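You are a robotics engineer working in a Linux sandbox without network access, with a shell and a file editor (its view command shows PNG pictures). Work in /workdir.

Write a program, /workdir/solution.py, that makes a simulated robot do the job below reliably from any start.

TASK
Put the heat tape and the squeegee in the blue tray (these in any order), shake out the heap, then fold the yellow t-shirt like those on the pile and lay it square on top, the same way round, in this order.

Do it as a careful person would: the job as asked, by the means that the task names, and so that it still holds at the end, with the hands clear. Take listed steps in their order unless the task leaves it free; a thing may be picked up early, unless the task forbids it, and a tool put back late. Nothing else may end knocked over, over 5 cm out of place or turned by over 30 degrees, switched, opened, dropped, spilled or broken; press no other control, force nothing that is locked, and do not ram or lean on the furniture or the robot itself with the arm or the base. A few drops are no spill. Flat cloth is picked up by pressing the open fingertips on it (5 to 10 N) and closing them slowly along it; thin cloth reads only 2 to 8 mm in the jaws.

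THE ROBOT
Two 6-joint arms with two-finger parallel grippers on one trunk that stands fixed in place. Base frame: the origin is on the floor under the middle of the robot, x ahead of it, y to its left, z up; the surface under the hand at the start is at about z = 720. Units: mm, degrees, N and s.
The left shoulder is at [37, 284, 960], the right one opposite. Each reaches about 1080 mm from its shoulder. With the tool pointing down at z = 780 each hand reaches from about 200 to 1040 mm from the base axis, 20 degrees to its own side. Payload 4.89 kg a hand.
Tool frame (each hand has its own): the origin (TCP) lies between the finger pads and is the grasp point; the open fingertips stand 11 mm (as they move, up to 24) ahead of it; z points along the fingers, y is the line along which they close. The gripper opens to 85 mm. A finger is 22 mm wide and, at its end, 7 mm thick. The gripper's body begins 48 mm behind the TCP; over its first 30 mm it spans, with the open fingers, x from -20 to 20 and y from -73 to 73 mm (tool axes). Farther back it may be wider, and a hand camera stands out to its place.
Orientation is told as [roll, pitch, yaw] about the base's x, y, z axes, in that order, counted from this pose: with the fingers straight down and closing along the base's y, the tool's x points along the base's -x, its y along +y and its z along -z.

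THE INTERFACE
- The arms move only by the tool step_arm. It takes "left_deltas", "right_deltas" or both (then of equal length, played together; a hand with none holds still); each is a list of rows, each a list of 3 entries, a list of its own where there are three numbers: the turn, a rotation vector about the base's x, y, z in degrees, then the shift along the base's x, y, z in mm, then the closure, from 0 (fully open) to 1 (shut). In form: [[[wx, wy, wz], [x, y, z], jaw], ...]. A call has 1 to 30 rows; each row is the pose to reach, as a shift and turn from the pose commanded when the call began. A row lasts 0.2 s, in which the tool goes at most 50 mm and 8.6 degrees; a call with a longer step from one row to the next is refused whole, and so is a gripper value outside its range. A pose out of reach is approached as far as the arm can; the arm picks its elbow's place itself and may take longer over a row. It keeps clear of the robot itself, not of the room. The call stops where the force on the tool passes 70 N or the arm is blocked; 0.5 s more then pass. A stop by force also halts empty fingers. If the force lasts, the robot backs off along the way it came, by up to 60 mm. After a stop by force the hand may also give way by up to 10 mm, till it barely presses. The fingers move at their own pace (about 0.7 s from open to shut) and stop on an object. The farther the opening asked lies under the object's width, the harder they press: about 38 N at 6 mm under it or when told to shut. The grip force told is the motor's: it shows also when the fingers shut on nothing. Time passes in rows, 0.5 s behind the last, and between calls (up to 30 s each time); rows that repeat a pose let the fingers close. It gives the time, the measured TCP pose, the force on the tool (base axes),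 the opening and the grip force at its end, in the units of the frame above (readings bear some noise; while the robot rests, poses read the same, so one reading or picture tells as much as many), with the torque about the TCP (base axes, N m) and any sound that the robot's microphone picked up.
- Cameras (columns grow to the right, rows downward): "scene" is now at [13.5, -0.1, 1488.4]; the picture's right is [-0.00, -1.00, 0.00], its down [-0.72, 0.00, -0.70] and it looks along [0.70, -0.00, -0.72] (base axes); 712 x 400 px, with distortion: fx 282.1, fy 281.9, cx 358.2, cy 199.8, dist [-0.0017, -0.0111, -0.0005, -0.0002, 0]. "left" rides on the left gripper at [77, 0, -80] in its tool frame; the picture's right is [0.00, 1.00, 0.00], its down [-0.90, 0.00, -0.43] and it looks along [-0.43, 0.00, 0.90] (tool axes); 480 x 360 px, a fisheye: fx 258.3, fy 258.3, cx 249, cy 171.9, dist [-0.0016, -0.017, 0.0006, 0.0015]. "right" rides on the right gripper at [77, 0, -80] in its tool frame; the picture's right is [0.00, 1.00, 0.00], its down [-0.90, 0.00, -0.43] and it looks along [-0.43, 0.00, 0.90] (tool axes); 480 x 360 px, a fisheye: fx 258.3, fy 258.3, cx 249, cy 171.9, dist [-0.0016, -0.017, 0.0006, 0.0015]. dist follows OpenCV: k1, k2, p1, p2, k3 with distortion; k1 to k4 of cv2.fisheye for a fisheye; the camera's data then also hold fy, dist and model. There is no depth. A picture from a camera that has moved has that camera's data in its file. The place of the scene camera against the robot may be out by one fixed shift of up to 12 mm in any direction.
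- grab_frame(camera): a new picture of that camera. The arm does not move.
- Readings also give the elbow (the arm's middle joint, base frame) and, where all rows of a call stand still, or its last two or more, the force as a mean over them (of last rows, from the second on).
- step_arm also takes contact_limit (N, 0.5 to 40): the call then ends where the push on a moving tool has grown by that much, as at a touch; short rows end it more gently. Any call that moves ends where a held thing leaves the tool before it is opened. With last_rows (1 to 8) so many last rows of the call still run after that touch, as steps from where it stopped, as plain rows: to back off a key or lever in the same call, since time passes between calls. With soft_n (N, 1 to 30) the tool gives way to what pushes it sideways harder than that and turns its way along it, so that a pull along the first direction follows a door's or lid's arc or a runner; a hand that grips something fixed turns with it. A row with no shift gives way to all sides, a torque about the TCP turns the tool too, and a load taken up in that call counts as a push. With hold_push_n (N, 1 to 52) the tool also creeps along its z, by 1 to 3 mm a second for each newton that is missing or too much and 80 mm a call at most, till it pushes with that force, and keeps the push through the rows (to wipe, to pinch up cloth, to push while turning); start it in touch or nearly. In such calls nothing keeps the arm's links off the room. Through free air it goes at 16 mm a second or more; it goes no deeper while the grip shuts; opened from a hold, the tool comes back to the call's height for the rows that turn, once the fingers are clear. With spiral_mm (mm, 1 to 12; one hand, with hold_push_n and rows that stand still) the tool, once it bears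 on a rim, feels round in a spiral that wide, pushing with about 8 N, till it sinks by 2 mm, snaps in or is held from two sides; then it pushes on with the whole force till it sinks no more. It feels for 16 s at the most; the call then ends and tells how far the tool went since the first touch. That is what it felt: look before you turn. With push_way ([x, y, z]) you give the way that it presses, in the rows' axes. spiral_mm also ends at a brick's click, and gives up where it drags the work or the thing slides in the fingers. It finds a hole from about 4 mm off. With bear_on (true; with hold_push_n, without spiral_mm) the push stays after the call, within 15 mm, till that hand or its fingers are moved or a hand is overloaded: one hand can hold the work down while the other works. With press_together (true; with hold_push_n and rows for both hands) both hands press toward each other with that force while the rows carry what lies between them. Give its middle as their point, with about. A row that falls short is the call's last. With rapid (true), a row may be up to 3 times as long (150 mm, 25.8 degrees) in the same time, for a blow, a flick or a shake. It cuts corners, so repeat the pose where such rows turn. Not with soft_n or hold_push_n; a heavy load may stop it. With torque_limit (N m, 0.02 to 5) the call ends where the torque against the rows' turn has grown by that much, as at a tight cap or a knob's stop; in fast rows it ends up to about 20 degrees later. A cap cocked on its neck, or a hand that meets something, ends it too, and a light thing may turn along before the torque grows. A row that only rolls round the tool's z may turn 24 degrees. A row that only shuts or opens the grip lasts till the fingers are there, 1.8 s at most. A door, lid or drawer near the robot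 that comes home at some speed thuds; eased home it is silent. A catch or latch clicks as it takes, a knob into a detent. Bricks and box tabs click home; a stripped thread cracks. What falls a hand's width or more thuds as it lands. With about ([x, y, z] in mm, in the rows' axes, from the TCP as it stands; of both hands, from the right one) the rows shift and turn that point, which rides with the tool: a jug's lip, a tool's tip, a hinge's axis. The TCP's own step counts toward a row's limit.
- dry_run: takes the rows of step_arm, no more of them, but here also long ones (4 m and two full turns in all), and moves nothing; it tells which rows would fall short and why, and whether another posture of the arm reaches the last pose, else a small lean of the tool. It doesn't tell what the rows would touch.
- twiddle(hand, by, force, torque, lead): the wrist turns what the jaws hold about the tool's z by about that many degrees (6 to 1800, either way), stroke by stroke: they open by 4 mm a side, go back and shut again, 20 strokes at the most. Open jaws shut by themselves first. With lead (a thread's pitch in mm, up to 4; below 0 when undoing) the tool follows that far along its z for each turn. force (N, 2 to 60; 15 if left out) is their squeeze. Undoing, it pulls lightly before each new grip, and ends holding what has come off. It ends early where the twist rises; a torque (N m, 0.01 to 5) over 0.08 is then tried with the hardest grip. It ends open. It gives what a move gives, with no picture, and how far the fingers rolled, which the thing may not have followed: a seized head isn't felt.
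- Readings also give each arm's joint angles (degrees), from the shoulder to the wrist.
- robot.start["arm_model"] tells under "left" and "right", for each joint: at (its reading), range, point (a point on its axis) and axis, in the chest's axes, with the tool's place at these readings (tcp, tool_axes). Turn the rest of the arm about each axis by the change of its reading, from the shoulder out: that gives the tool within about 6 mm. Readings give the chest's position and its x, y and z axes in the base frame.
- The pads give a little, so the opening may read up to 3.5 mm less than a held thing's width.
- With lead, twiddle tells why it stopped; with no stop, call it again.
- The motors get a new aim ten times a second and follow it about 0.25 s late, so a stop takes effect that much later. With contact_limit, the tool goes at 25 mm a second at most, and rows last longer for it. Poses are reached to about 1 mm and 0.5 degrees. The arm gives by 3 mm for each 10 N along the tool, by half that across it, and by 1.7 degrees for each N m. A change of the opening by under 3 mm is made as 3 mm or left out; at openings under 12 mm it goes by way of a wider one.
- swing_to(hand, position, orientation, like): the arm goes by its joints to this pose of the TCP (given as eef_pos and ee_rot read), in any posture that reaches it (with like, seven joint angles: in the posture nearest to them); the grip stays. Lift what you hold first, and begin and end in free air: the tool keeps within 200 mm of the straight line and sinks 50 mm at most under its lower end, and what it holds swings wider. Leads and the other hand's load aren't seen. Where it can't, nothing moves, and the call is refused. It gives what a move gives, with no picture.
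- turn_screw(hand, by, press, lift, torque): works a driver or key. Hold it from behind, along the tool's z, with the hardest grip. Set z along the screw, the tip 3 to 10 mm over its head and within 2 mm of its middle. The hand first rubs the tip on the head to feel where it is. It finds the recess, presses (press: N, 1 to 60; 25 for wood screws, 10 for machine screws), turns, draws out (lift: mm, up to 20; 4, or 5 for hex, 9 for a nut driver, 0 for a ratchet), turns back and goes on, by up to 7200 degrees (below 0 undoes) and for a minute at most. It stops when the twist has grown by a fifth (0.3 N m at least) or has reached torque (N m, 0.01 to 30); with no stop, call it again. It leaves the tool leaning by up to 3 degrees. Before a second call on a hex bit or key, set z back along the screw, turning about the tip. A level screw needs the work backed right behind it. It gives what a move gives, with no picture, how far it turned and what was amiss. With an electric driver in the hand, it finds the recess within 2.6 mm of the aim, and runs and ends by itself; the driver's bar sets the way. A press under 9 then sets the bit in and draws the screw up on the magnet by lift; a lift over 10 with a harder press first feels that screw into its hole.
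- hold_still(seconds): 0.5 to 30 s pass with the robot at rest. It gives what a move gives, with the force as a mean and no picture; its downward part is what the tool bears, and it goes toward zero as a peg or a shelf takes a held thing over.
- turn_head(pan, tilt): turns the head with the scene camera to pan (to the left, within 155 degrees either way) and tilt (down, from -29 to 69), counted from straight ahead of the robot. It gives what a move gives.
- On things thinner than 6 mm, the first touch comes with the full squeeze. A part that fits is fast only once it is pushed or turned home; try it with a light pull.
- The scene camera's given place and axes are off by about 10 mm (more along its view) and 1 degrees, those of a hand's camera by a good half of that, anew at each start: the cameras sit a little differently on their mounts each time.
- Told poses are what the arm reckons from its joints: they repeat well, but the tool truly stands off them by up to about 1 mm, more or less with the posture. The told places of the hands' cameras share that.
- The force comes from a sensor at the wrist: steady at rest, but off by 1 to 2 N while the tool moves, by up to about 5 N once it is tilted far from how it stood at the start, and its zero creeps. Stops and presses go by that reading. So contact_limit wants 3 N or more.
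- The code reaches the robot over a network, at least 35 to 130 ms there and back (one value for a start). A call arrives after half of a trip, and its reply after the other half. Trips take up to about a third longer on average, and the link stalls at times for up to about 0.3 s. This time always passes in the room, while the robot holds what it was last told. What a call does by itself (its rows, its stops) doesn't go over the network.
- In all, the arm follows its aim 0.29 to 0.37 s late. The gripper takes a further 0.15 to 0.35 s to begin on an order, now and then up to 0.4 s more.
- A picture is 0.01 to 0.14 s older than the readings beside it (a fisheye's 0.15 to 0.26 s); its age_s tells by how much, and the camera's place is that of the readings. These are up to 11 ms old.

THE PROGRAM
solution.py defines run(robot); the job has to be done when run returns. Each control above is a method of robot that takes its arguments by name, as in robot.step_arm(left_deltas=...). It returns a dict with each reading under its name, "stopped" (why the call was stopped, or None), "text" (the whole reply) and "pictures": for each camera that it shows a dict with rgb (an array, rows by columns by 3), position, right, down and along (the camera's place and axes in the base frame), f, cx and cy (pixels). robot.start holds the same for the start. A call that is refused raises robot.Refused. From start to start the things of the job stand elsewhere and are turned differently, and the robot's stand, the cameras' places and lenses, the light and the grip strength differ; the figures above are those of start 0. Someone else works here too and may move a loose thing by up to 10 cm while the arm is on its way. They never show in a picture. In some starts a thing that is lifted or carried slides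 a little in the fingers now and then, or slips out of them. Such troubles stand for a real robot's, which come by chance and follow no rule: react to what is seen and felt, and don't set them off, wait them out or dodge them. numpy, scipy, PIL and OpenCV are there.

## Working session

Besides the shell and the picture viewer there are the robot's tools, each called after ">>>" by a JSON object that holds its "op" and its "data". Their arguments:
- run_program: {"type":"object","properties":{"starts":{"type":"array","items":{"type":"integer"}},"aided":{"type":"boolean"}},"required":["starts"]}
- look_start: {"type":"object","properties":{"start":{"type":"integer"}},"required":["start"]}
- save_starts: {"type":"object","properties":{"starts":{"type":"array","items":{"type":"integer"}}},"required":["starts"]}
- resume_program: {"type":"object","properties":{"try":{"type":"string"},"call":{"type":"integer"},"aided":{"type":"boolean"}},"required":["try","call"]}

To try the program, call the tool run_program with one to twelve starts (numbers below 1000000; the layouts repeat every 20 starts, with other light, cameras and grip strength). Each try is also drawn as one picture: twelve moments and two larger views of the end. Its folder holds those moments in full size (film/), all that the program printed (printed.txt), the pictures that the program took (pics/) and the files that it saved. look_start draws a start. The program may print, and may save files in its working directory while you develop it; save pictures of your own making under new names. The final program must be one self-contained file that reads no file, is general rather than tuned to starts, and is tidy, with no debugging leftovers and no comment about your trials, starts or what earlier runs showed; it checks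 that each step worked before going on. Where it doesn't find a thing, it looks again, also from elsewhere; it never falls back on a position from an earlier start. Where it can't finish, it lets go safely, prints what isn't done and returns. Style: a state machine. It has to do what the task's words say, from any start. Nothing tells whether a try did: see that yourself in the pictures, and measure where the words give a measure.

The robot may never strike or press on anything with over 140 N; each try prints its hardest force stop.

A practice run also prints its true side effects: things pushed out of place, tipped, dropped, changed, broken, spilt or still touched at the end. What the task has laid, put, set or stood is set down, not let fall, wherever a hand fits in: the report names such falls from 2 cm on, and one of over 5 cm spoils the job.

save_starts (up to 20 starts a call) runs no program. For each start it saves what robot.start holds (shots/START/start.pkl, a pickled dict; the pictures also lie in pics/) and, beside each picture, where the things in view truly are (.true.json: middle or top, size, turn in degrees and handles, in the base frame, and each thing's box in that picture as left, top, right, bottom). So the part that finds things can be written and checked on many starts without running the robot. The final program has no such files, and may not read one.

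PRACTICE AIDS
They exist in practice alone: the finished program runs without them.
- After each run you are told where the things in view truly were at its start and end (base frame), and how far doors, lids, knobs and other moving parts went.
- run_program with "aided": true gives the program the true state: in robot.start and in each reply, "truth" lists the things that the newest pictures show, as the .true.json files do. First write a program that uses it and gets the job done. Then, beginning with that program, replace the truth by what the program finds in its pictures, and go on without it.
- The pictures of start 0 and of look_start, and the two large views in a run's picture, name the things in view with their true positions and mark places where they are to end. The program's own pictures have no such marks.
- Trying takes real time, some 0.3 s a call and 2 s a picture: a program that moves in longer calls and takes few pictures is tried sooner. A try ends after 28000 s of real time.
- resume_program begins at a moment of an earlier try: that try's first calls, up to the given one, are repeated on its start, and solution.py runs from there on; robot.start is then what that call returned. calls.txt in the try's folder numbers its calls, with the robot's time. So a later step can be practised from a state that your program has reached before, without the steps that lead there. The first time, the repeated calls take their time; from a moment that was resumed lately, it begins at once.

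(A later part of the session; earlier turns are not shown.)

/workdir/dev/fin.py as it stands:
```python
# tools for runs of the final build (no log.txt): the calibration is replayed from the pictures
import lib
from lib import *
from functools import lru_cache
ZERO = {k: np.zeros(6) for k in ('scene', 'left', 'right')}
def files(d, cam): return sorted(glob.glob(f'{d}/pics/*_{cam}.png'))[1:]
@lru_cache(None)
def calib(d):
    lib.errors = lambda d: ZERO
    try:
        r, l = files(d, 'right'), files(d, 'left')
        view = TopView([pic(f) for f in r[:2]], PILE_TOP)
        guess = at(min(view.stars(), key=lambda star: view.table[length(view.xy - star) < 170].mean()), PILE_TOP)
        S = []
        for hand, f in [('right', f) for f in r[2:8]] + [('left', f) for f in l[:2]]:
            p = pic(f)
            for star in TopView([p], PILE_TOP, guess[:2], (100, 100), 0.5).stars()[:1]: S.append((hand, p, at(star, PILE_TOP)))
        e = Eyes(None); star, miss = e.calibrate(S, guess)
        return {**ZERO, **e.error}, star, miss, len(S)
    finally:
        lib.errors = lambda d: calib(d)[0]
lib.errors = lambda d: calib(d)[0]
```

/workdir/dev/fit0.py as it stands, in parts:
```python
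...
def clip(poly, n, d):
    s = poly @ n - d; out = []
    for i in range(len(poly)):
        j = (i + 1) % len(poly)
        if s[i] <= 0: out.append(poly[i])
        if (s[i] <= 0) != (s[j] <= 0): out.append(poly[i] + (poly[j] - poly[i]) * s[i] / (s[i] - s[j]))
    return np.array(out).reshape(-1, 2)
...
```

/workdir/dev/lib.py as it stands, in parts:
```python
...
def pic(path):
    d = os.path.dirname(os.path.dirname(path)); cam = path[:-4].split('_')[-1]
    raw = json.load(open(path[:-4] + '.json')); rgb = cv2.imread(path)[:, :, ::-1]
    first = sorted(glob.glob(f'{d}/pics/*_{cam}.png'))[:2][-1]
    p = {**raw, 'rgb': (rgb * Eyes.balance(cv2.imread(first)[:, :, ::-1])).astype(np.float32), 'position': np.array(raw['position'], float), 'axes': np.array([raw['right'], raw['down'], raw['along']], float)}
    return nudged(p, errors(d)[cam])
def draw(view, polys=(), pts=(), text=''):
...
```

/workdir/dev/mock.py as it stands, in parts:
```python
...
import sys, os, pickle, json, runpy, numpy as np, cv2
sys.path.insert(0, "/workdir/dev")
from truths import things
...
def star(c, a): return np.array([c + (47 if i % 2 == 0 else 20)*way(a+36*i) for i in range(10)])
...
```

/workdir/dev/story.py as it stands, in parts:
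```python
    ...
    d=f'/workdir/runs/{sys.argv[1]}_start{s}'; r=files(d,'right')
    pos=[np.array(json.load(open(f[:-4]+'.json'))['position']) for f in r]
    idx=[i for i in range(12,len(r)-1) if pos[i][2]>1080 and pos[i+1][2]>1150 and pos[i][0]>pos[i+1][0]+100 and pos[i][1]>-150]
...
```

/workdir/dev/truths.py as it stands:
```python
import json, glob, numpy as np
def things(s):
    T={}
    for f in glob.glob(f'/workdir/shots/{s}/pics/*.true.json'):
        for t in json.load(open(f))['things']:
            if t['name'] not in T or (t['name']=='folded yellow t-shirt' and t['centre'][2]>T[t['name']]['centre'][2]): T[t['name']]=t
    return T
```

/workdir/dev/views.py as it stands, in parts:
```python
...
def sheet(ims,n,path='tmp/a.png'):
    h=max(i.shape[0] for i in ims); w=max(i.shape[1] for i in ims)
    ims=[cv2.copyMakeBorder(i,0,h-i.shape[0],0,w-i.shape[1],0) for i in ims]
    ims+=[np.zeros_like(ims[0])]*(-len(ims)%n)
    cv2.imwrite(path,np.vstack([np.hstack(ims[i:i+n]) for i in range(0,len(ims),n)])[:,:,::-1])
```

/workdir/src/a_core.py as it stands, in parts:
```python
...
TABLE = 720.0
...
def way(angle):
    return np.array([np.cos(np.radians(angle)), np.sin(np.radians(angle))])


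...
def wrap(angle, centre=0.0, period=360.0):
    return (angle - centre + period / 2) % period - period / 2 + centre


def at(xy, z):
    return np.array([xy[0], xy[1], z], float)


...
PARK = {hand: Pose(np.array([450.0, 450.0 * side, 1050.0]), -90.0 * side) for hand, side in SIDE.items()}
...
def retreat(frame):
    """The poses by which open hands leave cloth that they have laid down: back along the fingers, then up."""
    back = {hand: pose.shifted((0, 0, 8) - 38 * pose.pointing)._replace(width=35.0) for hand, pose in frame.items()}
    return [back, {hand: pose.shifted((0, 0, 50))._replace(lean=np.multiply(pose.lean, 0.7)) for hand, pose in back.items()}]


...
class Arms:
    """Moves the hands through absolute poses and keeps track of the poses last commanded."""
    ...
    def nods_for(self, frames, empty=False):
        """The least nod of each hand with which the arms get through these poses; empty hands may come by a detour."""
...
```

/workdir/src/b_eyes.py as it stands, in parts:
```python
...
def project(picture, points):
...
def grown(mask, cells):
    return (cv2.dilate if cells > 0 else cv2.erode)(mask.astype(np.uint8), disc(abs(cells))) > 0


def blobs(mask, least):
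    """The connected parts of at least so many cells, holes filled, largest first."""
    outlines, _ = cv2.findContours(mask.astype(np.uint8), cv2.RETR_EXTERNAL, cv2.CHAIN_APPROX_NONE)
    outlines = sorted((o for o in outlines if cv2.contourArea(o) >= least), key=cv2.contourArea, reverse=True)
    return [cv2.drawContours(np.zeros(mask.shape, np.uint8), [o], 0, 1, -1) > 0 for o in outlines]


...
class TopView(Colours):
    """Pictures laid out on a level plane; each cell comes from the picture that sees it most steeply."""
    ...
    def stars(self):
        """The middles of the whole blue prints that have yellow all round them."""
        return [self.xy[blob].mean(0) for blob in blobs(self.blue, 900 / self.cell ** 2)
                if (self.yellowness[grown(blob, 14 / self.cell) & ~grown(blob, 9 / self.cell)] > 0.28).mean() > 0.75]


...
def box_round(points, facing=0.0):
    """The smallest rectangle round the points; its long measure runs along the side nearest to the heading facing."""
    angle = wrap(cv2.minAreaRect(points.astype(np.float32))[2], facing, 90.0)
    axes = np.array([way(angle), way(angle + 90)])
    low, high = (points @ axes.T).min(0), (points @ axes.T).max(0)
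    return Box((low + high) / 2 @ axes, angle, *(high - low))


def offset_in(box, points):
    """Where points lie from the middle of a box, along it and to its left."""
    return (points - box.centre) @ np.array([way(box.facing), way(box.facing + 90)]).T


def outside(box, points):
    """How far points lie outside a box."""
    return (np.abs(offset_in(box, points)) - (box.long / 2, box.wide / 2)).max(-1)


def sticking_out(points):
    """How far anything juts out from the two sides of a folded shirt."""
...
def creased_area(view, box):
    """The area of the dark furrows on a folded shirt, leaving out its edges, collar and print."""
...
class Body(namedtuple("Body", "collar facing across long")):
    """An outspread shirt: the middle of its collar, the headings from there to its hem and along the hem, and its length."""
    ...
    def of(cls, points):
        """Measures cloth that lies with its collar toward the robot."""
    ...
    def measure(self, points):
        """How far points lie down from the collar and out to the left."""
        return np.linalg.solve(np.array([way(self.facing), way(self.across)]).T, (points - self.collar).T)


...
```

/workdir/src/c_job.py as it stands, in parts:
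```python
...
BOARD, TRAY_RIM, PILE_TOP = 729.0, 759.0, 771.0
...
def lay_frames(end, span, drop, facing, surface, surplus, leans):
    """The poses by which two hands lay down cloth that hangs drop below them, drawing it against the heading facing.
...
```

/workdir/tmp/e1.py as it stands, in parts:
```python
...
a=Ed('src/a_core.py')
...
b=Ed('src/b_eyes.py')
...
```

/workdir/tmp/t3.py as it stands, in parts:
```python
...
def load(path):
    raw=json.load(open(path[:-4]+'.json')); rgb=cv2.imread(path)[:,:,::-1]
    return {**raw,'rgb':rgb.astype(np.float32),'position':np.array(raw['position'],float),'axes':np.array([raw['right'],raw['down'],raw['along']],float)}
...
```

View /workdir/tmp/a.png

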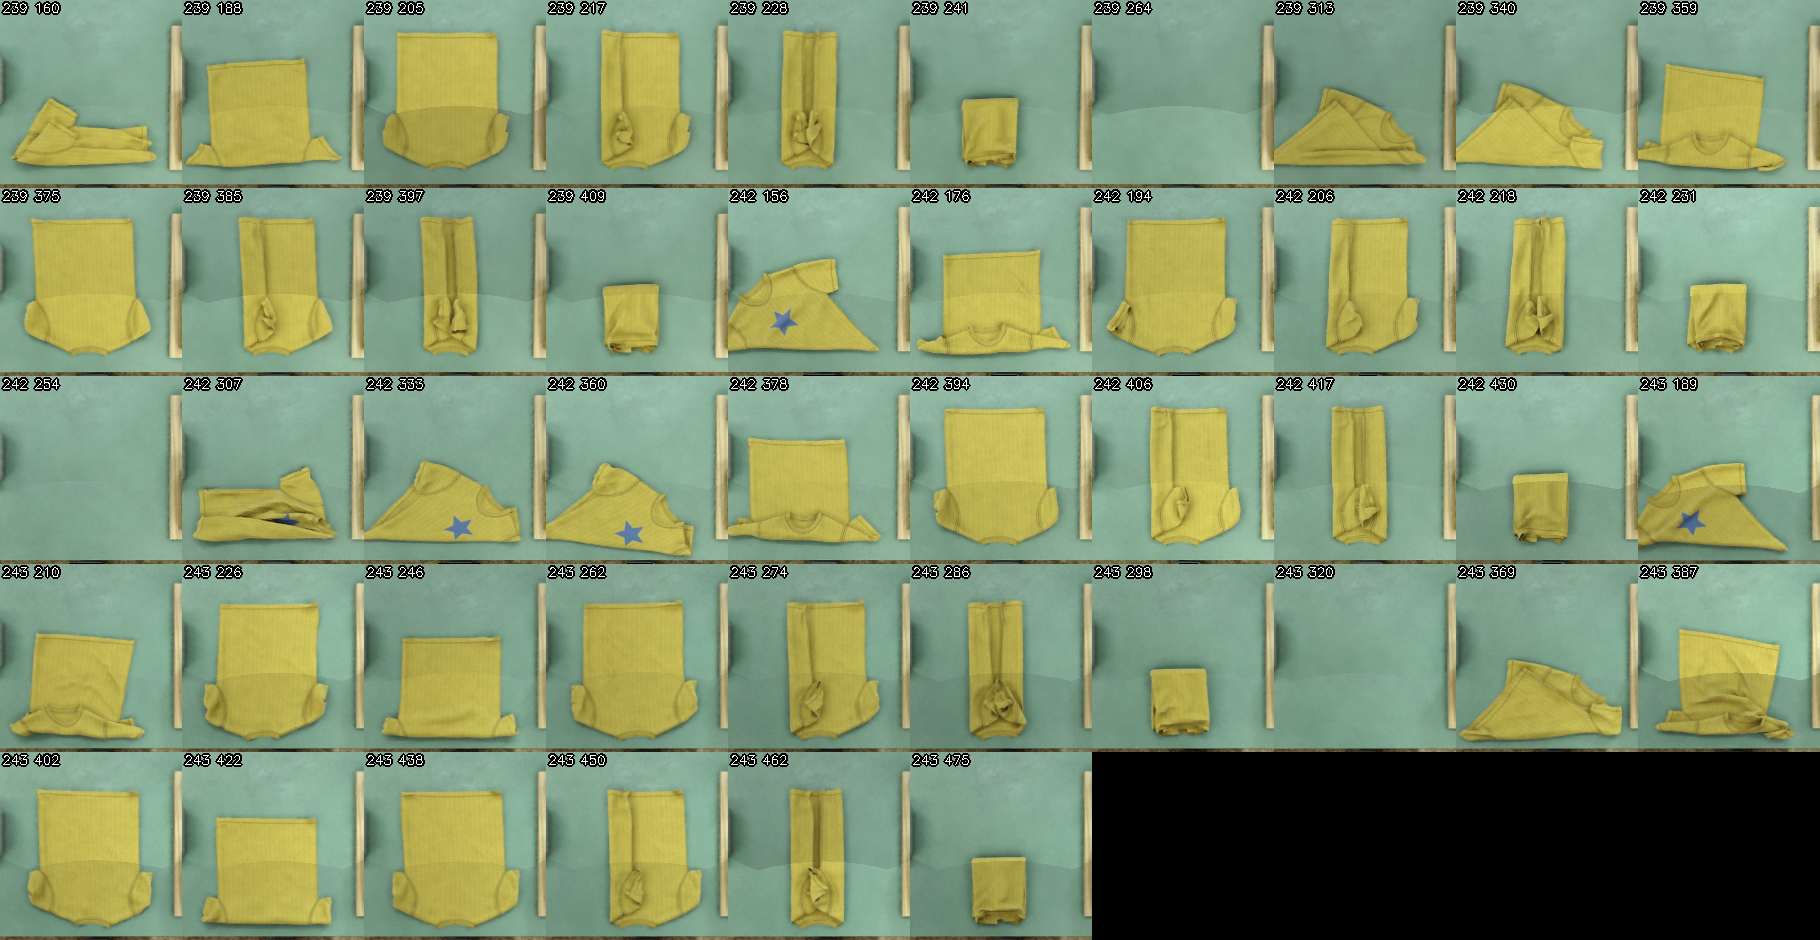

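```bash
cd /workdir && cat > tmp/t8.py <<'EOF'
import sys; sys.path.insert(0,'/workdir/dev')
from fin import *
ims=[]; ims2=[]; ims3=[]
for s,n,pk in ((239,264,241),(242,254,231),(243,320,298),(242,None,430)):
    d=f'/workdir/runs/024_start{s}'; r=files(d,'right'); _,star,miss,_n=calib(d)
    i=r.index(f'{d}/pics/{n:03d}_right.png') if n else len(r)-5
    def box_of(p,z,c):
        v=TopView([p],z,c,(280,260),1.0); pts=v.xy[blobs(grown(grown(v.yellow,-3),3),15000)[0]]; return box_round(pts),pts,v
    pile=box_of(pic(r[i-1]),star[2]-8,star[:2])[0]; last=pic(r[i+4]); box,pts,v=box_of(last,785,star[:2])
    ps=[pic(f) for f in r[i+2:i+4]]
    (a,ra),(b,rb)=[(p['position'],at(TopView([p],PILE_TOP,star[:2],(130,130),1.0).stars()[0],PILE_TOP)-p['position']) for p in ps]
    c=a+ra*np.linalg.lstsq(np.array([ra,-rb]).T,b-a,rcond=None)[0][0]
    ax=np.array([way(pile.facing),way(pile.facing+90)]); R=pile.centre+np.array([(1,1),(1,-1),(-1,-1),(-1,1)])*(pile.long/2,pile.wide/2)@ax
    t=f'{s} {box.long:.0f}x{box.wide:.0f} off {offset_in(pile,box.centre).round()} {box.facing-pile.facing:.0f}deg out {outside(pile,pts).max():.0f} jut {sticking_out(pts):.0f} cr {creased_area(v,box):.0f}'
    print(t,'star',offset_in(pile,c[:2]).round(),round(c[2]-771))
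    ims.append(draw(TopView([last],785,pile.centre,(145,135),0.7),[R],text=t))
    p=pic(r[i+1]); u,vv,_=project(p,star+(45,0,0)); u,vv=int(u),int(vv)
    im=np.clip(p['rgb'],0,255).astype(np.uint8); im=cv2.copyMakeBorder(im,100,100,100,100,0)[vv+40:vv+160,u+45:u+155]
    ims2.append(cv2.resize(im,None,fx=3.4,fy=3.4,interpolation=cv2.INTER_CUBIC))
    j=r.index(f'{d}/pics/{pk:03d}_right.png'); v=TopView([pic(f) for f in r[j:j+2]],TABLE+4); P=v.xy[blobs(grown(grown(v.yellow&(v.xy[...,1]>-150),2),-2),300)[0]]; bx=box_round(P)
    ax=np.array([way(bx.facing),way(bx.facing+90)]); R=bx.centre+np.array([(1,1),(1,-1),(-1,-1),(-1,1)])*(bx.long/2,bx.wide/2)@ax
    ims3.append(draw(TopView([pic(f) for f in r[j:j+2]],TABLE+4,bx.centre,(145,135),0.7),[R],text=f'{bx.long:.0f}x{bx.wide:.0f} {bx.facing:.1f} jut {sticking_out(P):.0f}'))
sheet(ims3+ims+ims2,4,'/workdir/tmp/a.png')
EOF
python3 tmp/t8.py
```

```text
239 228x192 off [ 3. -1.] 2deg out 7 jut 13 cr 73 star [-33.   1.] 26
242 224x191 off [ 0. -3.] 4deg out 5 jut 12 cr 0 star [-34.  -2.] 25
243 229x199 off [3. 7.] -0deg out 14 jut 10 cr 95 star [-38.   6.] 26
242 233x191 off [1. 1.] 8deg out 15 jut 10 cr 5 star [-27.  -1.] 24
```

View /workdir/tmp/a.png

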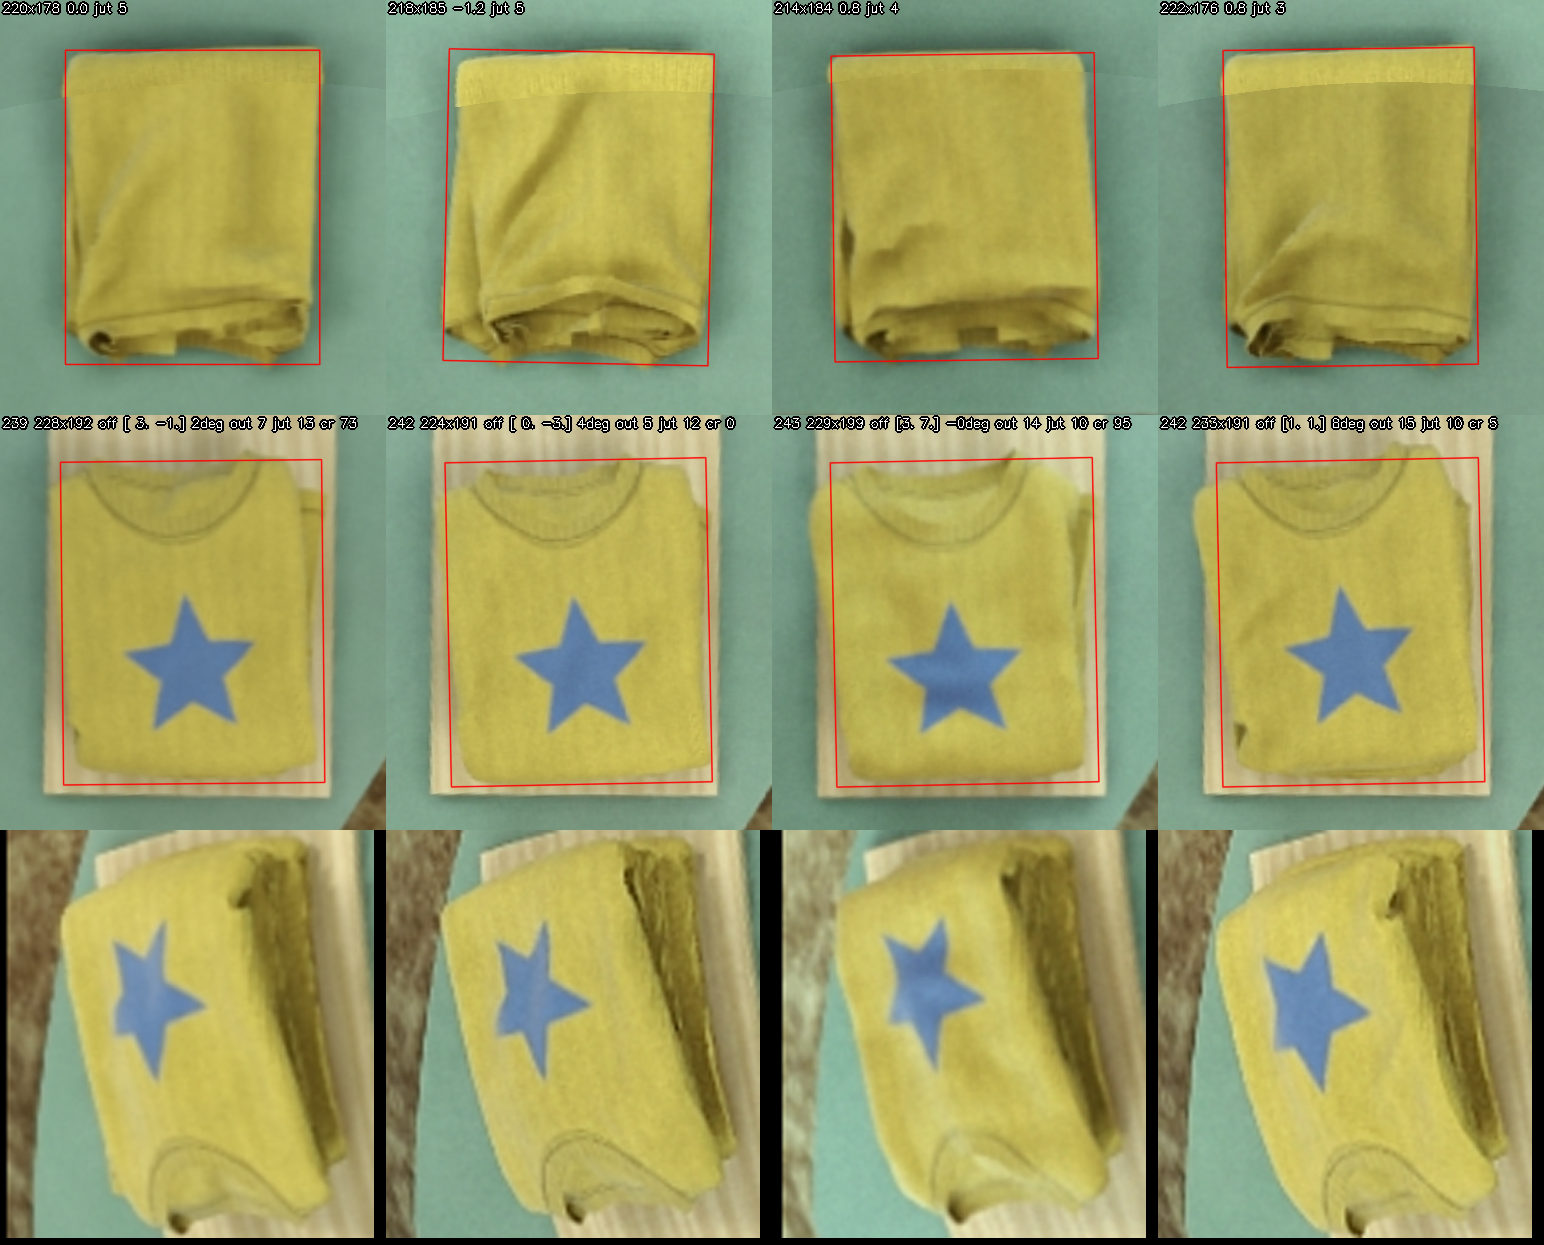

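```bash
cd /workdir && cat > dev/halves.py <<'EOF'
from fin import *
# usage: halves.py RUN[,RUN] -> strip outline (red) over the packet that was folded from it
ims=[]
for d in sorted(d for run in sys.argv[1].split(',') for d in glob.glob(f'/workdir/runs/{run}_start*')):
    r=files(d,'right')
    pos=[np.array(json.load(open(f[:-4]+'.json'))['position']) for f in r]
    idx=[i for i in range(12,len(r)-1) if pos[i][2]>1080 and pos[i+1][2]>1150 and pos[i][0]>pos[i+1][0]+100 and pos[i][1]>-150]
    prev=None
    for i in idx[2:]:
        ps=[pic(f) for f in r[i:i+2]]; v=TopView(ps,TABLE+4,(660,30),(320,260)); b=blobs(grown(grown(v.yellowness>0.2,2),-2),3000)
        if not b: prev=None; continue
        P=v.xy[b[0]]; bx=box_round(P)
        if prev and prev[0].long>400 and prev[0].wide<215 and bx.long<260:
            o=cv2.findContours(prev[1].astype(np.uint8),0,1)[0][0][:,0]
            v2=TopView([ps[1]],TABLE+4,bx.centre,(125,112),1.0)
            ims.append(draw(v2,[v.xy[o[:,1],o[:,0]]],text=f'{d[-3:]} {bx.long:.0f}x{bx.wide:.0f} f{prev[0].facing:.1f} y{bx.centre[1]:.0f}'))
        prev=(bx,b[0])
sheet(ims,7,'/workdir/tmp/a.png')
EOF
cd dev && python3 halves.py 023,024
```

```text
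(no output)
```

View /workdir/tmp/a.png

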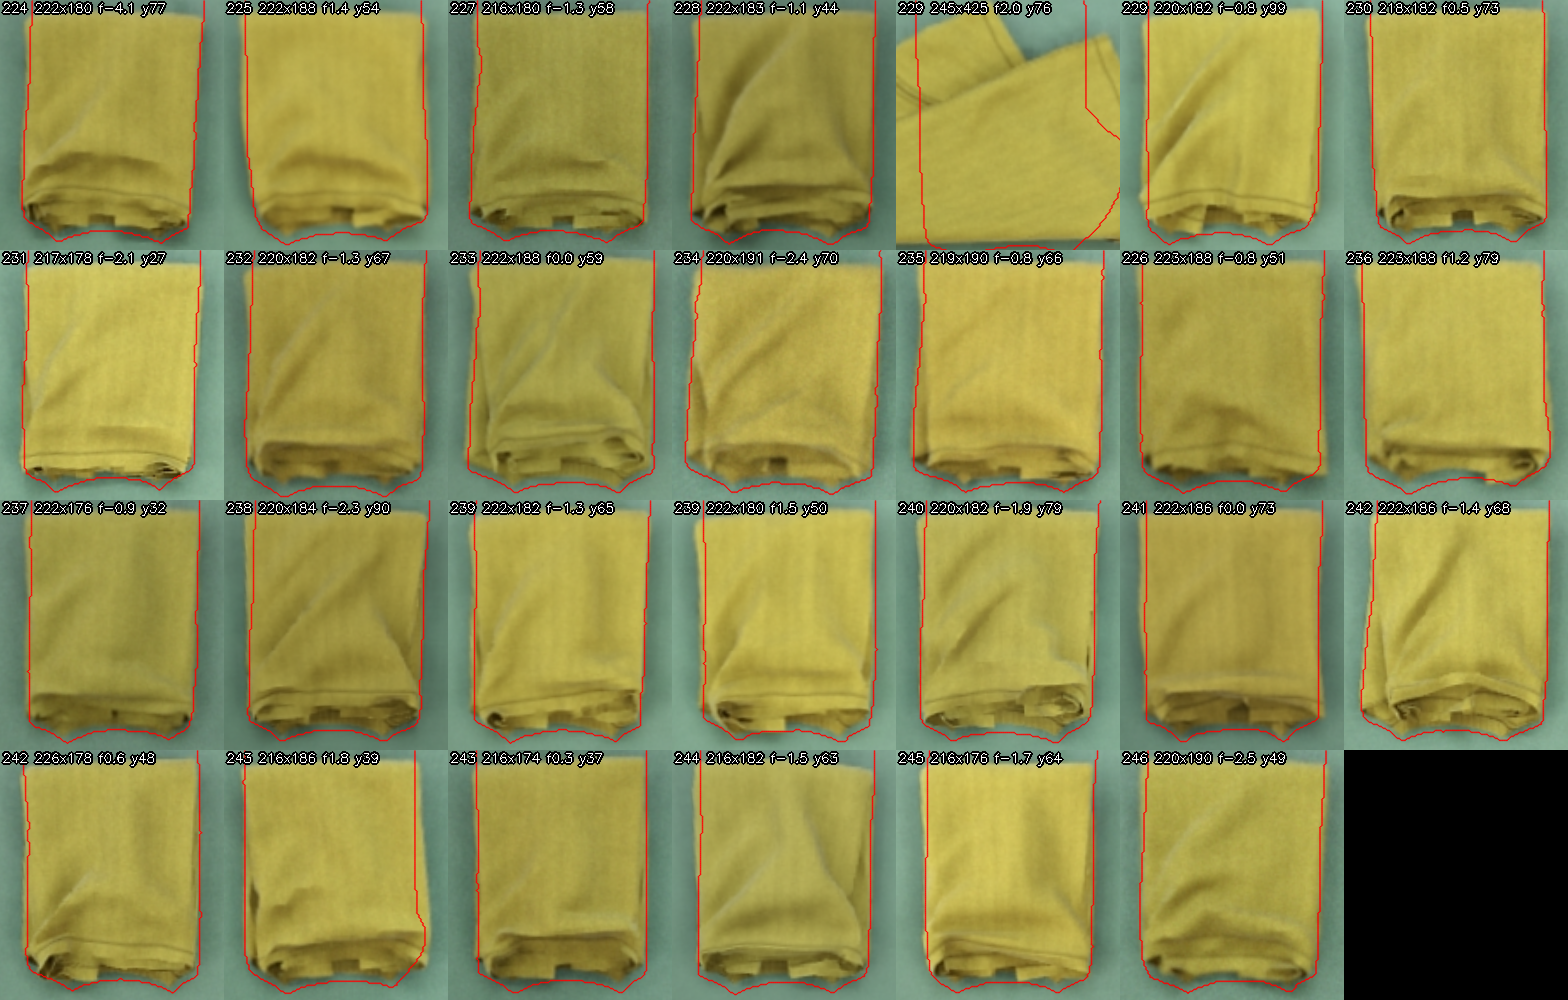

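```bash
cd /workdir && sed -n 1,62p dev/mock.py | cut -c1-220; grep -h "nods" runs/019_start21[2-5]/log.txt | tail -24 | cut -c1-150
```

```text
"""Kinematic stand-in for the robot with a crude renderer: catches coding errors, over-long rows and unreachable poses."""
import sys, os, pickle, json, runpy, numpy as np, cv2
sys.path.insert(0, "/workdir/dev")
from truths import things
from cam import project
from scipy.spatial.transform import Rotation as Rot
R0 = np.diag([-1.0, 1.0, -1.0]); CAM = np.array([[0, 1, 0], [-.902, 0, -.432], [-.432, 0, .902]])
YEL, BLUE = (200, 185, 85), (95, 125, 175)
def way(a): return np.array([np.cos(np.radians(a)), np.sin(np.radians(a))])
def rect(c, a, l, w): return np.array([np.array(c[:2]) + i*l/2*way(a) + j*w/2*way(a+90) for i, j in ((1, 1), (1, -1), (-1, -1), (-1, 1))])
def star(c, a): return np.array([c + (47 if i % 2 == 0 else 20)*way(a+36*i) for i in range(10)])
def circ(c, r): return np.array([np.array(c[:2]) + r*way(a) for a in range(0, 360, 15)])
class Refused(Exception): pass
class Mock:
    Refused = Refused
    def __init__(s, sid, G, script):
        s.start = pickle.load(open(f"/workdir/shots/{sid}/start.pkl", "rb")); s.G = G; s.script = script
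        s.T = things(sid); s.start["truth"] = list(s.T.values())
        s.p = {h: np.array(s.start[h+"_eef_pos"]) for h in ("left", "right")}
        s.r = {h: Rot.identity() for h in s.p}; s.w = {h: 85.0 for h in s.p}; s.t = 0.0; s.n = 0
        s.cloth = [(circ(s.T["yellow t-shirt"]["centre"], 105), 724, YEL)]; s.name = ""; s.front = True; s.held = None; s.top = []
    def show(s, lie, up):
        s.cloth = [((p - (0, lie.y)) * (1, 1.07) + (0, lie.y), 724, YEL) for p in lie.parts()] + [(star(lie.place((151, 0)), 0), 724, BLUE)]*up
    def stage(s, name, job):
        Lie = s.G["Lie"]; last, s.name = s.name, name; s.job = job
        if name == "inspect" and last in ("lay_by_ends", "lay_by_top", "lay_by_hem"):
            k = s.script.pop(0) if s.script else "flat"; m = job.middle
            if k == "SH": s.show(Lie(530, m+20, 129, 51, 94), 1); s.front = True
            if k == "SHw": s.show(Lie(530, m+20, 129, 51, 94), 0); s.front = False
            if k == "SH2": s.show(Lie(530, m+20, -129, -51, 94), 1); s.front = True
            if k == "CH": s.show(Lie(500, m+20, 72, 108, 63), 0)
            if k == "SS": s.show(Lie(job.near+165, m+15, 2, 180, 75), 0)
            if k == "flatup": s.show(Lie(job.near+245, m+5, 2, 0, 400), 1)
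            if k == "mess": s.cloth = [(np.array([[450, -160], [450, 280], [600, 250], [540, 100], [640, 20], [600, -60]]), 724, YEL)]
            if k == "Y": s.show(Lie(640, job.middle, 90, 0, 400), 0); s.front = True
            if k == "flat": s.show(Lie(job.near+245, m+5, 2, 0, 400), 0)
        if name == "fold_side":
            lie = job.lie
            if len(job.sides_to_fold) == 2: s.after = [(p, 724, YEL) for p in lie._replace(crease=90*job.sides_to_fold[0], depth=90).parts()]
            else: s.after = [(rect(lie.place((221, 0)), lie.facing, 442, 184), 724, YEL)]
        elif name == "fold_half": s.after = [(rect(job.lie.place((110, 0)), job.lie.facing, 220, 184), 724, YEL)]
        elif name == "stack": s.after = [(rect(job.pile.centre, job.pile.facing, 224, 184), 790, YEL), (star(job.star[:2], 0), 790, BLUE)]
        else: s.after = None
    def polys(s):
        T = s.T; P = T["folded yellow t-shirt"]; a = P["yaw"]+90; c = np.array(P["centre"][:2]); tr = T["tee tray"]["top"]
        out = [(rect((790, 0), 0, 820, 1300), 720, (125, 160, 140)), (rect(c+97*way(a), a, 460, 230), 729, (215, 200, 158)), (rect(T["white bin"]["centre"], 0, 160, 190), 722, (220, 220, 225)),
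               (rect(tr, a, 85, 170), 759, (50, 80, 140)), (circ(T["heat tape"]["centre"], 27), 749, (235, 140, 50)), (circ(T["heat tape"]["centre"], 12), 749, (80, 40, 15)), (rect(T["squeegee"]["centre"], a, 36, 70), 74
               (rect(c, a, 229, 189), 771, YEL), (star(c-45*way(a), a), 771, BLUE)]
        cloth = s.cloth; hold = [h for h in s.p if s.w[h] < 1]
        if len(hold) == 1 and s.name in ("shake_and_pass", "lay_by_ends"):
            p = s.p[hold[0]]; d = -1 if hold[0] == "left" else 1
            cloth = [(np.array([[p[0], p[1]], [p[0]+60, p[1]+d*270], [p[0]+10, p[1]+d*350], [p[0]-60, p[1]+d*260]]), 724, YEL)]
        return out + cloth
    def render(s, cam):
        pic = dict(s.start["pictures"][cam]); im = np.zeros_like(pic["rgb"]); im[:] = (120, 95, 55)
        if cam != "scene":
            A = s.r[cam].as_matrix() @ R0; pic["position"] = (s.p[cam] + A @ [77, 0, -80]).tolist()
            pic["right"], pic["down"], pic["along"] = (CAM @ A.T).tolist()
            xs, ys = np.meshgrid(np.arange(480.), np.arange(360.)); u, v = (xs-pic["cx"])/pic["f"], (ys-pic["cy"])/pic["fy"]; r = np.maximum(np.hypot(u, v), 1e-9); t = r.copy(); k = pic["dist"]
            for _ in range(5): t = r/(1+k[0]*t**2+k[1]*t**4+k[2]*t**6+k[3]*t**8)
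            ray = np.dstack([np.sin(t)*u/r, np.sin(t)*v/r, np.cos(t)]) @ (CAM @ A.T); c = np.array(pic["position"])
            for poly, z, col in s.polys():
   nods fold_side {'left': 8, 'right': 0}
   nods fold_side {'left': 8, 'right': 0}
   nods fold_half {'left': 0, 'right': 8}
   nods fold_side {'left': 8, 'right': 0}
   nods fold_side {'left': 8, 'right': 0}
   nods fold_half {'left': 0, 'right': 8}
   nods stack {'left': 0, 'right': 8}
   nods fold_side {'left': 8, 'right': 0}
   nods fold_side {'left': 8, 'right': 0}
   nods fold_side {'left': 8, 'right': 0}
   nods fold_side {'left': 8, 'right': 0}
   nods fold_half {'left': 0, 'right': 8}
   nods stack {'left': 16, 'right': -16}
```

```bash
cd /workdir && for s in 212 213 214 215 216 217 218 219 220 221 222 223; do echo $s $(grep -h "nods stack" runs/019_start$s/log.txt | sed "s/nods stack//; s/'//g"); done; cat > tmp/t9.py <<'EOF'
import sys; sys.path.insert(0,'/workdir/dev')
from fin import *
A=Arms.__new__(Arms); A.pose=dict(PARK); A.can_follow=lambda legs:True
R=[]
for d in sorted(glob.glob('/workdir/runs/02[34]_start*')):
    if d.endswith('023_start226'): continue
    _,star,miss,n=calib(d); r=files(d,'right')
    def box_of(p,z,c):
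        v=TopView([p],z,c,(280,260),1.0); pts=v.xy[blobs(grown(grown(v.yellow,-3),3),15000)[0]]; return box_round(pts),pts,v
    pile=box_of(pic(r[8]),star[2]-8,star[:2])[0]
    pos=[np.array(json.load(open(f[:-4]+'.json'))['position']) for f in r]
    for i in range(30,len(r)):
        if abs(pos[i][2]-star[2]-420)<6 and abs(pos[i-1][2]-star[2]-380)<6 and abs(pos[i-2][2]-star[2]-380)<6:
            last=pic(r[i]); box,pts,v=box_of(last,785,star[:2])
            v=TopView([last],796,star[:2],(90,90),0.4); m=blobs(v.blue,3000)[0]; P=v.xy[m]; o=P-P.mean(0); z=o[:,0]+1j*o[:,1]
            ang=wrap(np.degrees(np.angle((z**5).sum()))/5-pile.facing,0,72)
            al,asd=offset_in(pile,pts).T
            e=lambda a,s:(s*asd[np.abs(al-a)<8]).max()*s
            fold=pile.centre-104*way(pile.facing); end=at(fold+48*way(pile.facing),809)
            fr=lay_frames(end,125,172,pile.facing,PILE_TOP,40,(40,22)); nods=A.nods_for(fr+retreat(fr[-1]))
            R.append((pile.facing,f'{d[-3:]} pile {pile.centre.round()} f {pile.facing:5.1f} nods {tuple(nods.values())} star turn {ang:5.1f} at {offset_in(pile,P.mean(0)).round()} far L/R {e(75,1):.0f} {e(75,-1):.0f} near {e(-80,1):.0f} {e(-80,-1):.0f}'))
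for _,t in sorted(R): print(t)
EOF
python3 tmp/t9.py
```

```text
212
213 {left: 0, right: 8}
214
215 {left: 16, right: -16}
216 {left: 16, right: -16}
217 {left: 8, right: 0}
218
219 {left: 0, right: 32}
220 {left: 8, right: -8}
221
222 {left: 16, right: -16}
223 {left: 16, right: -16} {left: 16, right: -16}
229 pile [ 579. -331.] f -16.1 nods (0, 0) star turn   5.1 at [-30.   3.] far L/R 92 -92 near 84 -85
232 pile [ 577. -364.] f -13.5 nods (8, 0) star turn   2.4 at [-34.  -2.] far L/R 93 -88 near 85 -87
240 pile [ 567. -353.] f -10.6 nods (0, 0) star turn   3.8 at [-36.  -5.] far L/R 95 -85 near 83 -89
236 pile [ 556. -333.] f  -7.1 nods (0, 0) star turn  -1.0 at [-32. -11.] far L/R 86 -101 near 88 -90
226 pile [ 577. -371.] f  -6.3 nods (8, 0) star turn   3.0 at [-31.   5.] far L/R 91 -97 near 92 -89
246 pile [ 578. -371.] f  -6.2 nods (8, 0) star turn   1.7 at [-29. -10.] far L/R 90 -89 near 85 -94
234 pile [ 590. -358.] f  -5.7 nods (0, 0) star turn   3.1 at [-34. -11.] far L/R 99 -91 near 87 -94
237 pile [ 587. -379.] f  -5.4 nods (8, 0) star turn   4.0 at [-31.   0.] far L/R 97 -85 near 84 -83
228 pile [ 587. -378.] f  -5.1 nods (8, 0) star turn   3.6 at [-27.  -6.] far L/R 90 -99 near 84 -92
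238 pile [ 592. -339.] f  -4.7 nods (0, 0) star turn   0.2 at [-34.  -8.] far L/R 86 -91 near 85 -90
225 pile [ 562. -346.] f  -2.4 nods (0, 0) star turn   2.8 at [-35.   3.] far L/R 92 -91 near 88 -91
230 pile [ 588. -331.] f  -2.3 nods (0, 0) star turn  -0.8 at [-35.  -6.] far L/R 91 -92 near 85 -90
231 pile [ 600. -382.] f  -2.3 nods (8, 0) star turn   4.0 at [-38.   0.] far L/R 89 -86 near 85 -86
241 pile [ 593. -336.] f  -1.9 nods (0, 0) star turn   2.9 at [-37.   4.] far L/R 93 -84 near 85 -91
245 pile [ 561. -347.] f  -1.9 nods (0, 0) star turn  -2.3 at [-41.  -5.] far L/R 86 -91 near 84 -85
235 pile [ 558. -343.] f  -0.6 nods (0, 0) star turn   3.1 at [-35.  -8.] far L/R 101 -91 near 85 -92
239 pile [ 543. -340.] f   0.6 nods (0, 0) star turn   3.7 at [-34.   1.] far L/R 98 -94 near 85 -86
239 pile [ 543. -340.] f   0.6 nods (0, 0) star turn   4.3 at [-39.   6.] far L/R 97 -84 near 83 -87
227 pile [ 605. -351.] f   0.6 nods (0, 0) star turn   3.2 at [-32.   0.] far L/R 93 -95 near 82 -85
242 pile [ 566. -340.] f   0.8 nods (0, 0) star turn   5.6 at [-35.  -2.] far L/R 96 -93 near 86 -90
242 pile [ 566. -340.] f   0.8 nods (0, 0) star turn   7.7 at [-28.  -1.] far L/R 107 -84 near 83 -87
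243 pile [ 563. -352.] f   1.2 nods (0, 0) star turn   1.9 at [-40.  -3.] far L/R 94 -84 near 84 -86
243 pile [ 563. -352.] f   1.2 nods (0, 0) star turn   3.9 at [-38.   6.] far L/R 106 -94 near 89 -82
224 pile [ 564. -344.] f   2.3 nods (0, 0) star turn   1.6 at [-31.  -6.] far L/R 91 -85 near 84 -89
244 pile [ 565. -346.] f   2.6 nods (0, 0) star turn   1.6 at [-38.  -9.] far L/R 93 -84 near 85 -93
233 pile [ 592. -368.] f   6.9 nods (0, 8) star turn   1.7 at [-35.  -7.] far L/R 96 -88 near 84 -92
```

```bash
cd /workdir && cat > dev/skew.py <<'EOF'
from fin import *
import pickle
rows=[]
for d in sorted(d for run in sys.argv[1].split(',') for d in glob.glob(f'/workdir/runs/{run}_start*')):
    if d.endswith('023_start226'): continue
    _,star,miss,n=calib(d); r=files(d,'right')
    pos=[np.array(json.load(open(f[:-4]+'.json'))['position']) for f in r]
    def cloth(i):
        v=TopView([pic(f) for f in r[i:i+2]],TABLE+4,(660,30),(320,260),1.0); return v.xy[blobs(grown(grown(v.yellowness>0.2,3),-3),9000)[0]]
    def box_of(p,z,c):
        v=TopView([p],z,c,(280,260),1.0); pts=v.xy[blobs(grown(grown(v.yellow,-3),3),15000)[0]]; return box_round(pts),pts,v
    def axis(P,xs):
        m=[(P[np.abs(P[:,0]-x)<2,1].max()+P[np.abs(P[:,0]-x)<2,1].min())/2 for x in xs]; return np.degrees(np.polyfit(xs,m,1)[0]),np.mean(m)
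    def edge(P,ys): return -np.degrees(np.polyfit(ys,[P[np.abs(P[:,1]-y)<2,0].max() for y in ys],1)[0])
    for i in range(30,len(r)):
        if abs(pos[i][2]-star[2]-420)<6 and abs(pos[i-1][2]-star[2]-380)<6 and abs(pos[i-2][2]-star[2]-380)<6:
            pile=box_of(pic(r[i-5]),star[2]-8,star[:2])[0]
            last=pic(r[i]); box,pts,v=box_of(last,785,star[:2])
            v=TopView([last],796,star[:2],(90,90),0.4); m=blobs(v.blue,3000)[0]; P=v.xy[m]; o=P-P.mean(0); z=o[:,0]+1j*o[:,1]
            ang=wrap(np.degrees(np.angle((z**5).sum()))/5-pile.facing,0,72); side=offset_in(pile,P.mean(0))[1]
            K,S,F=cloth(i-7),cloth(i-9),cloth(i-13); body=Body.of(F); x0=S[:,0].min(); kb,sb=box_round(K),box_round(S)
            a1,m1=axis(S,x0+np.arange(50,220,8)); a2,m2=axis(S,x0+np.arange(230,420,8))
            ys=np.arange(-65,66,5)
            f=dict(turn=ang,side=side,collar=side+140*np.radians(ang),jut=sticking_out(pts),body=body.facing,across=body.across-90,strip=sb.facing,a1=a1,a2=a2,hem=edge(S,S[S[:,0]>x0+400,1].mean()+ys),
                   packet=kb.facing,fold=edge(K,K[K[:,0]>K[:,0].max()-30,1].mean()+ys),offc=body.measure(np.array([x0+60,axis(S,x0+np.arange(50,71,4))[1]]))[1],offf=body.measure(kb.centre+100*way(kb.facing))[1])
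            rows.append(f); print(d[-3:],' '.join(f'{k} {x:.1f}' for k,x in f.items()))
pickle.dump(rows,open('/workdir/tmp/skew.pkl','wb'))
EOF
cd dev && python3 skew.py 023,024 | sed 's/[a-z][a-z0-9]* //g' ; cat > ../tmp/t10.py <<'EOF'
import pickle,numpy as np
R=pickle.load(open('/workdir/tmp/skew.pkl','rb')); D={k:np.array([r[k] for r in R]) for k in R[0]}
print(list(D))
F={'fold-body':D['fold']-D['body'],'fold-across':D['fold']-D['across'],'fold-a1':D['fold']-D['a1'],'fold-packet':D['fold']-D['packet'],'packet-body':D['packet']-D['body'],'strip-body':D['strip']-D['body'],'a1-body':D['a1']-D['body'],'a2-a1':D['a2']-D['a1'],'hem-strip':D['hem']-D['strip'],'shear':D['across']-D['body'],'offc':D['offc'],'offf':D['offf'],'body':D['body']}
for k,x in F.items(): print(f'{k:12s} mean {x.mean():5.1f} sd {x.std():4.1f}',' '.join(f'r_{t} {np.corrcoef(x,D[t])[0,1]:5.2f}' for t in ('turn','side','collar','jut')))
print({t:(D[t].mean().round(1),D[t].std().round(1)) for t in ('turn','side','collar','jut')})
EOF
python3 ../tmp/t10.py
```

```text
224 1.3 -5.3 -2.1 3.6 -3.3 -1.7 -4.0 -3.5 -4.2 0.9 -1.7 0.4 7.7 9.4
225 2.1 4.0 9.2 4.5 0.7 1.5 1.6 2.0 0.3 3.4 1.6 0.2 0.5 5.9
227 2.6 1.7 8.1 9.7 -1.9 0.0 -1.1 -1.7 -2.0 3.5 0.0 0.5 3.6 8.7
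228 3.1 -4.4 3.2 9.3 -1.4 1.5 -1.1 -1.8 -1.6 -1.8 -0.7 2.0 9.9 11.3
229 5.1 3.7 16.2 8.8 -0.8 2.2 -0.6 -0.9 -1.1 -0.6 0.0 1.5 3.6 8.0
230 -0.8 -5.0 -6.9 5.2 0.7 1.2 0.7 1.1 -1.1 0.9 0.0 1.2 2.2 4.8
231 4.0 0.4 10.3 3.5 -1.6 0.0 -1.9 -2.2 -2.2 -0.8 -1.3 1.1 4.1 3.8
232 2.5 -2.1 4.0 4.3 -0.8 0.0 -1.3 -1.5 -2.0 0.6 0.0 1.6 6.8 8.5
233 1.6 -7.8 -3.8 3.0 0.2 1.9 0.6 -1.8 0.4 3.1 -1.4 3.2 10.1 9.3
234 2.7 -10.0 -3.3 3.6 -2.0 0.0 -2.5 -3.6 -3.1 1.7 -2.1 2.8 9.6 8.5
235 2.6 -6.8 -0.6 7.5 -0.3 0.5 -0.6 -2.5 -1.7 3.8 -1.1 1.6 10.5 9.0
226 3.1 4.2 11.7 4.2 -1.6 -0.5 -0.8 -1.1 -2.3 0.6 0.7 1.9 5.4 9.7
236 -1.1 -11.0 -13.6 5.4 -1.1 0.0 1.3 1.6 -1.1 6.7 3.7 2.0 -2.4 9.7
237 4.3 0.9 11.4 6.9 0.6 0.8 -0.6 -1.0 -1.0 1.9 0.0 2.3 7.9 6.1
238 0.6 -7.2 -5.7 1.8 -2.1 0.0 -2.3 -2.4 -2.5 2.9 0.0 0.9 8.3 13.5
239 3.7 1.1 10.2 12.6 -0.4 0.0 -1.5 -1.5 -1.6 -1.7 0.0 2.2 10.0 9.3
239 4.3 5.1 15.5 5.0 4.0 1.1 1.4 -0.0 3.3 -2.1 0.0 2.6 11.3 5.8
240 3.6 -3.5 5.2 4.2 -1.5 0.7 -1.9 -1.6 -1.2 0.5 0.0 2.0 8.1 12.1
241 3.4 3.3 11.7 1.9 -0.2 0.4 0.0 -0.7 -0.1 0.3 0.0 2.7 6.8 7.9
242 5.2 -1.9 10.9 11.8 -1.7 1.1 -1.2 -3.0 -2.2 1.8 -1.1 2.0 8.9 10.8
242 7.4 -0.7 17.3 10.2 2.2 0.0 0.7 0.4 1.0 0.2 0.7 2.4 8.6 6.0
243 4.0 6.3 16.1 10.1 0.9 1.3 1.8 1.7 0.9 3.1 1.4 0.7 3.8 3.5
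243 2.5 -3.4 2.7 7.1 2.0 0.7 0.5 0.1 1.3 -0.1 0.0 0.9 5.6 3.0
244 1.9 -9.7 -5.2 2.6 -2.1 0.0 -1.2 -1.4 -1.7 0.3 0.0 -1.0 1.4 7.1
245 -2.4 -4.2 -10.0 3.0 -1.0 0.0 -1.8 -0.7 -2.3 3.5 0.0 -2.6 4.0 8.9
246 1.3 -7.8 -4.7 1.1 -1.7 0.0 -2.4 -2.2 -2.8 1.5 -1.1 -0.4 6.1 6.7
['turn', 'side', 'collar', 'jut', 'body', 'across', 'strip', 'a1', 'a2', 'hem', 'packet', 'fold', 'offc', 'offf']
fold-body    mean   1.9 sd  1.7 r_turn  0.11 r_side -0.30 r_collar -0.11 r_jut -0.04
fold-across  mean   0.8 sd  1.3 r_turn  0.37 r_side -0.03 r_collar  0.19 r_jut  0.06
fold-a1      mean   2.4 sd  2.0 r_turn  0.40 r_side -0.19 r_collar  0.12 r_jut  0.06
fold-packet  mean   1.4 sd  1.8 r_turn  0.47 r_side -0.05 r_collar  0.24 r_jut  0.09
packet-body  mean   0.4 sd  1.6 r_turn -0.39 r_side -0.26 r_collar -0.37 r_jut -0.13
strip-body   mean  -0.2 sd  1.0 r_turn -0.29 r_side -0.16 r_collar -0.25 r_jut -0.01
a1-body      mean  -0.5 sd  1.3 r_turn -0.48 r_side -0.10 r_collar -0.33 r_jut -0.14
a2-a1        mean  -0.1 sd  1.3 r_turn  0.53 r_side  0.12 r_collar  0.37 r_jut  0.09
hem-strip    mean   2.0 sd  2.2 r_turn -0.55 r_side -0.55 r_collar -0.62 r_jut -0.29
shear        mean   1.0 sd  1.4 r_turn -0.21 r_side -0.33 r_collar -0.31 r_jut -0.11
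offc         mean   6.3 sd  3.4 r_turn  0.43 r_side  0.01 r_collar  0.25 r_jut  0.16
offf         mean   8.0 sd  2.6 r_turn -0.18 r_side -0.35 r_collar -0.30 r_jut -0.06
body         mean  -0.5 sd  1.6 r_turn  0.31 r_side  0.44 r_collar  0.42 r_jut  0.25
{'turn': (np.float64(2.6), np.float64(2.0)), 'side': (np.float64(-2.3), np.float64(5.0)), 'collar': (np.float64(4.1), np.float64(8.8)), 'jut': (np.float64(5.8), np.float64(3.2))}
```

```bash
cd /workdir && cat > tmp/t11.py <<'EOF'
import sys; sys.path.insert(0,'/workdir/dev')
from fin import *
R=[]
for d in sorted(glob.glob('/workdir/runs/02[34]_start*')):
    if d.endswith('023_start226'): continue
    _,star,miss,n=calib(d); r=files(d,'right')
    def box_of(p,z,c):
        v=TopView([p],z,c,(280,260),1.0); pts=v.xy[blobs(grown(grown(v.yellow,-3),3),15000)[0]]; return box_round(pts),pts,v
    pile,pp,_=box_of(pic(r[8]),star[2]-8,star[:2])
    pos=[np.array(json.load(open(f[:-4]+'.json'))['position']) for f in r]
    for i in range(30,len(r)):
        if abs(pos[i][2]-star[2]-420)<6 and abs(pos[i-1][2]-star[2]-380)<6 and abs(pos[i-2][2]-star[2]-380)<6:
            box,pts,v=box_of(pic(r[i]),785,star[:2]); o=np.abs(offset_in(box,pts)); O=offset_in(box,pts)
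            ex=max((np.percentile(s*O[:,k],100)-np.percentile(s*O[:,k],98)) for k in (0,1) for s in (1,-1))
            R.append(f'{d[-3:]}{"" if i==len(r)-1 else "x"}:{len(pts)/box.long/box.wide:.3f}/{ex:.0f}')
print(' '.join(R)); print('pile',len(pp)/pile.long/pile.wide)
EOF
python3 tmp/t11.py
```

```text
224:0.924/11 225:0.937/10 227:0.884/13 228:0.897/12 229:0.894/13 230:0.912/11 231:0.912/16 232:0.924/11 233:0.920/12 234:0.911/13 235:0.911/12 226:0.903/14 236:0.913/13 237:0.905/10 238:0.938/11 239x:0.877/14 239:0.911/11 240:0.919/13 241:0.944/11 242x:0.896/14 242:0.870/13 243x:0.853/16 243:0.914/11 244:0.922/14 245:0.907/15 246:0.932/12
pile 0.9225957583928837
```

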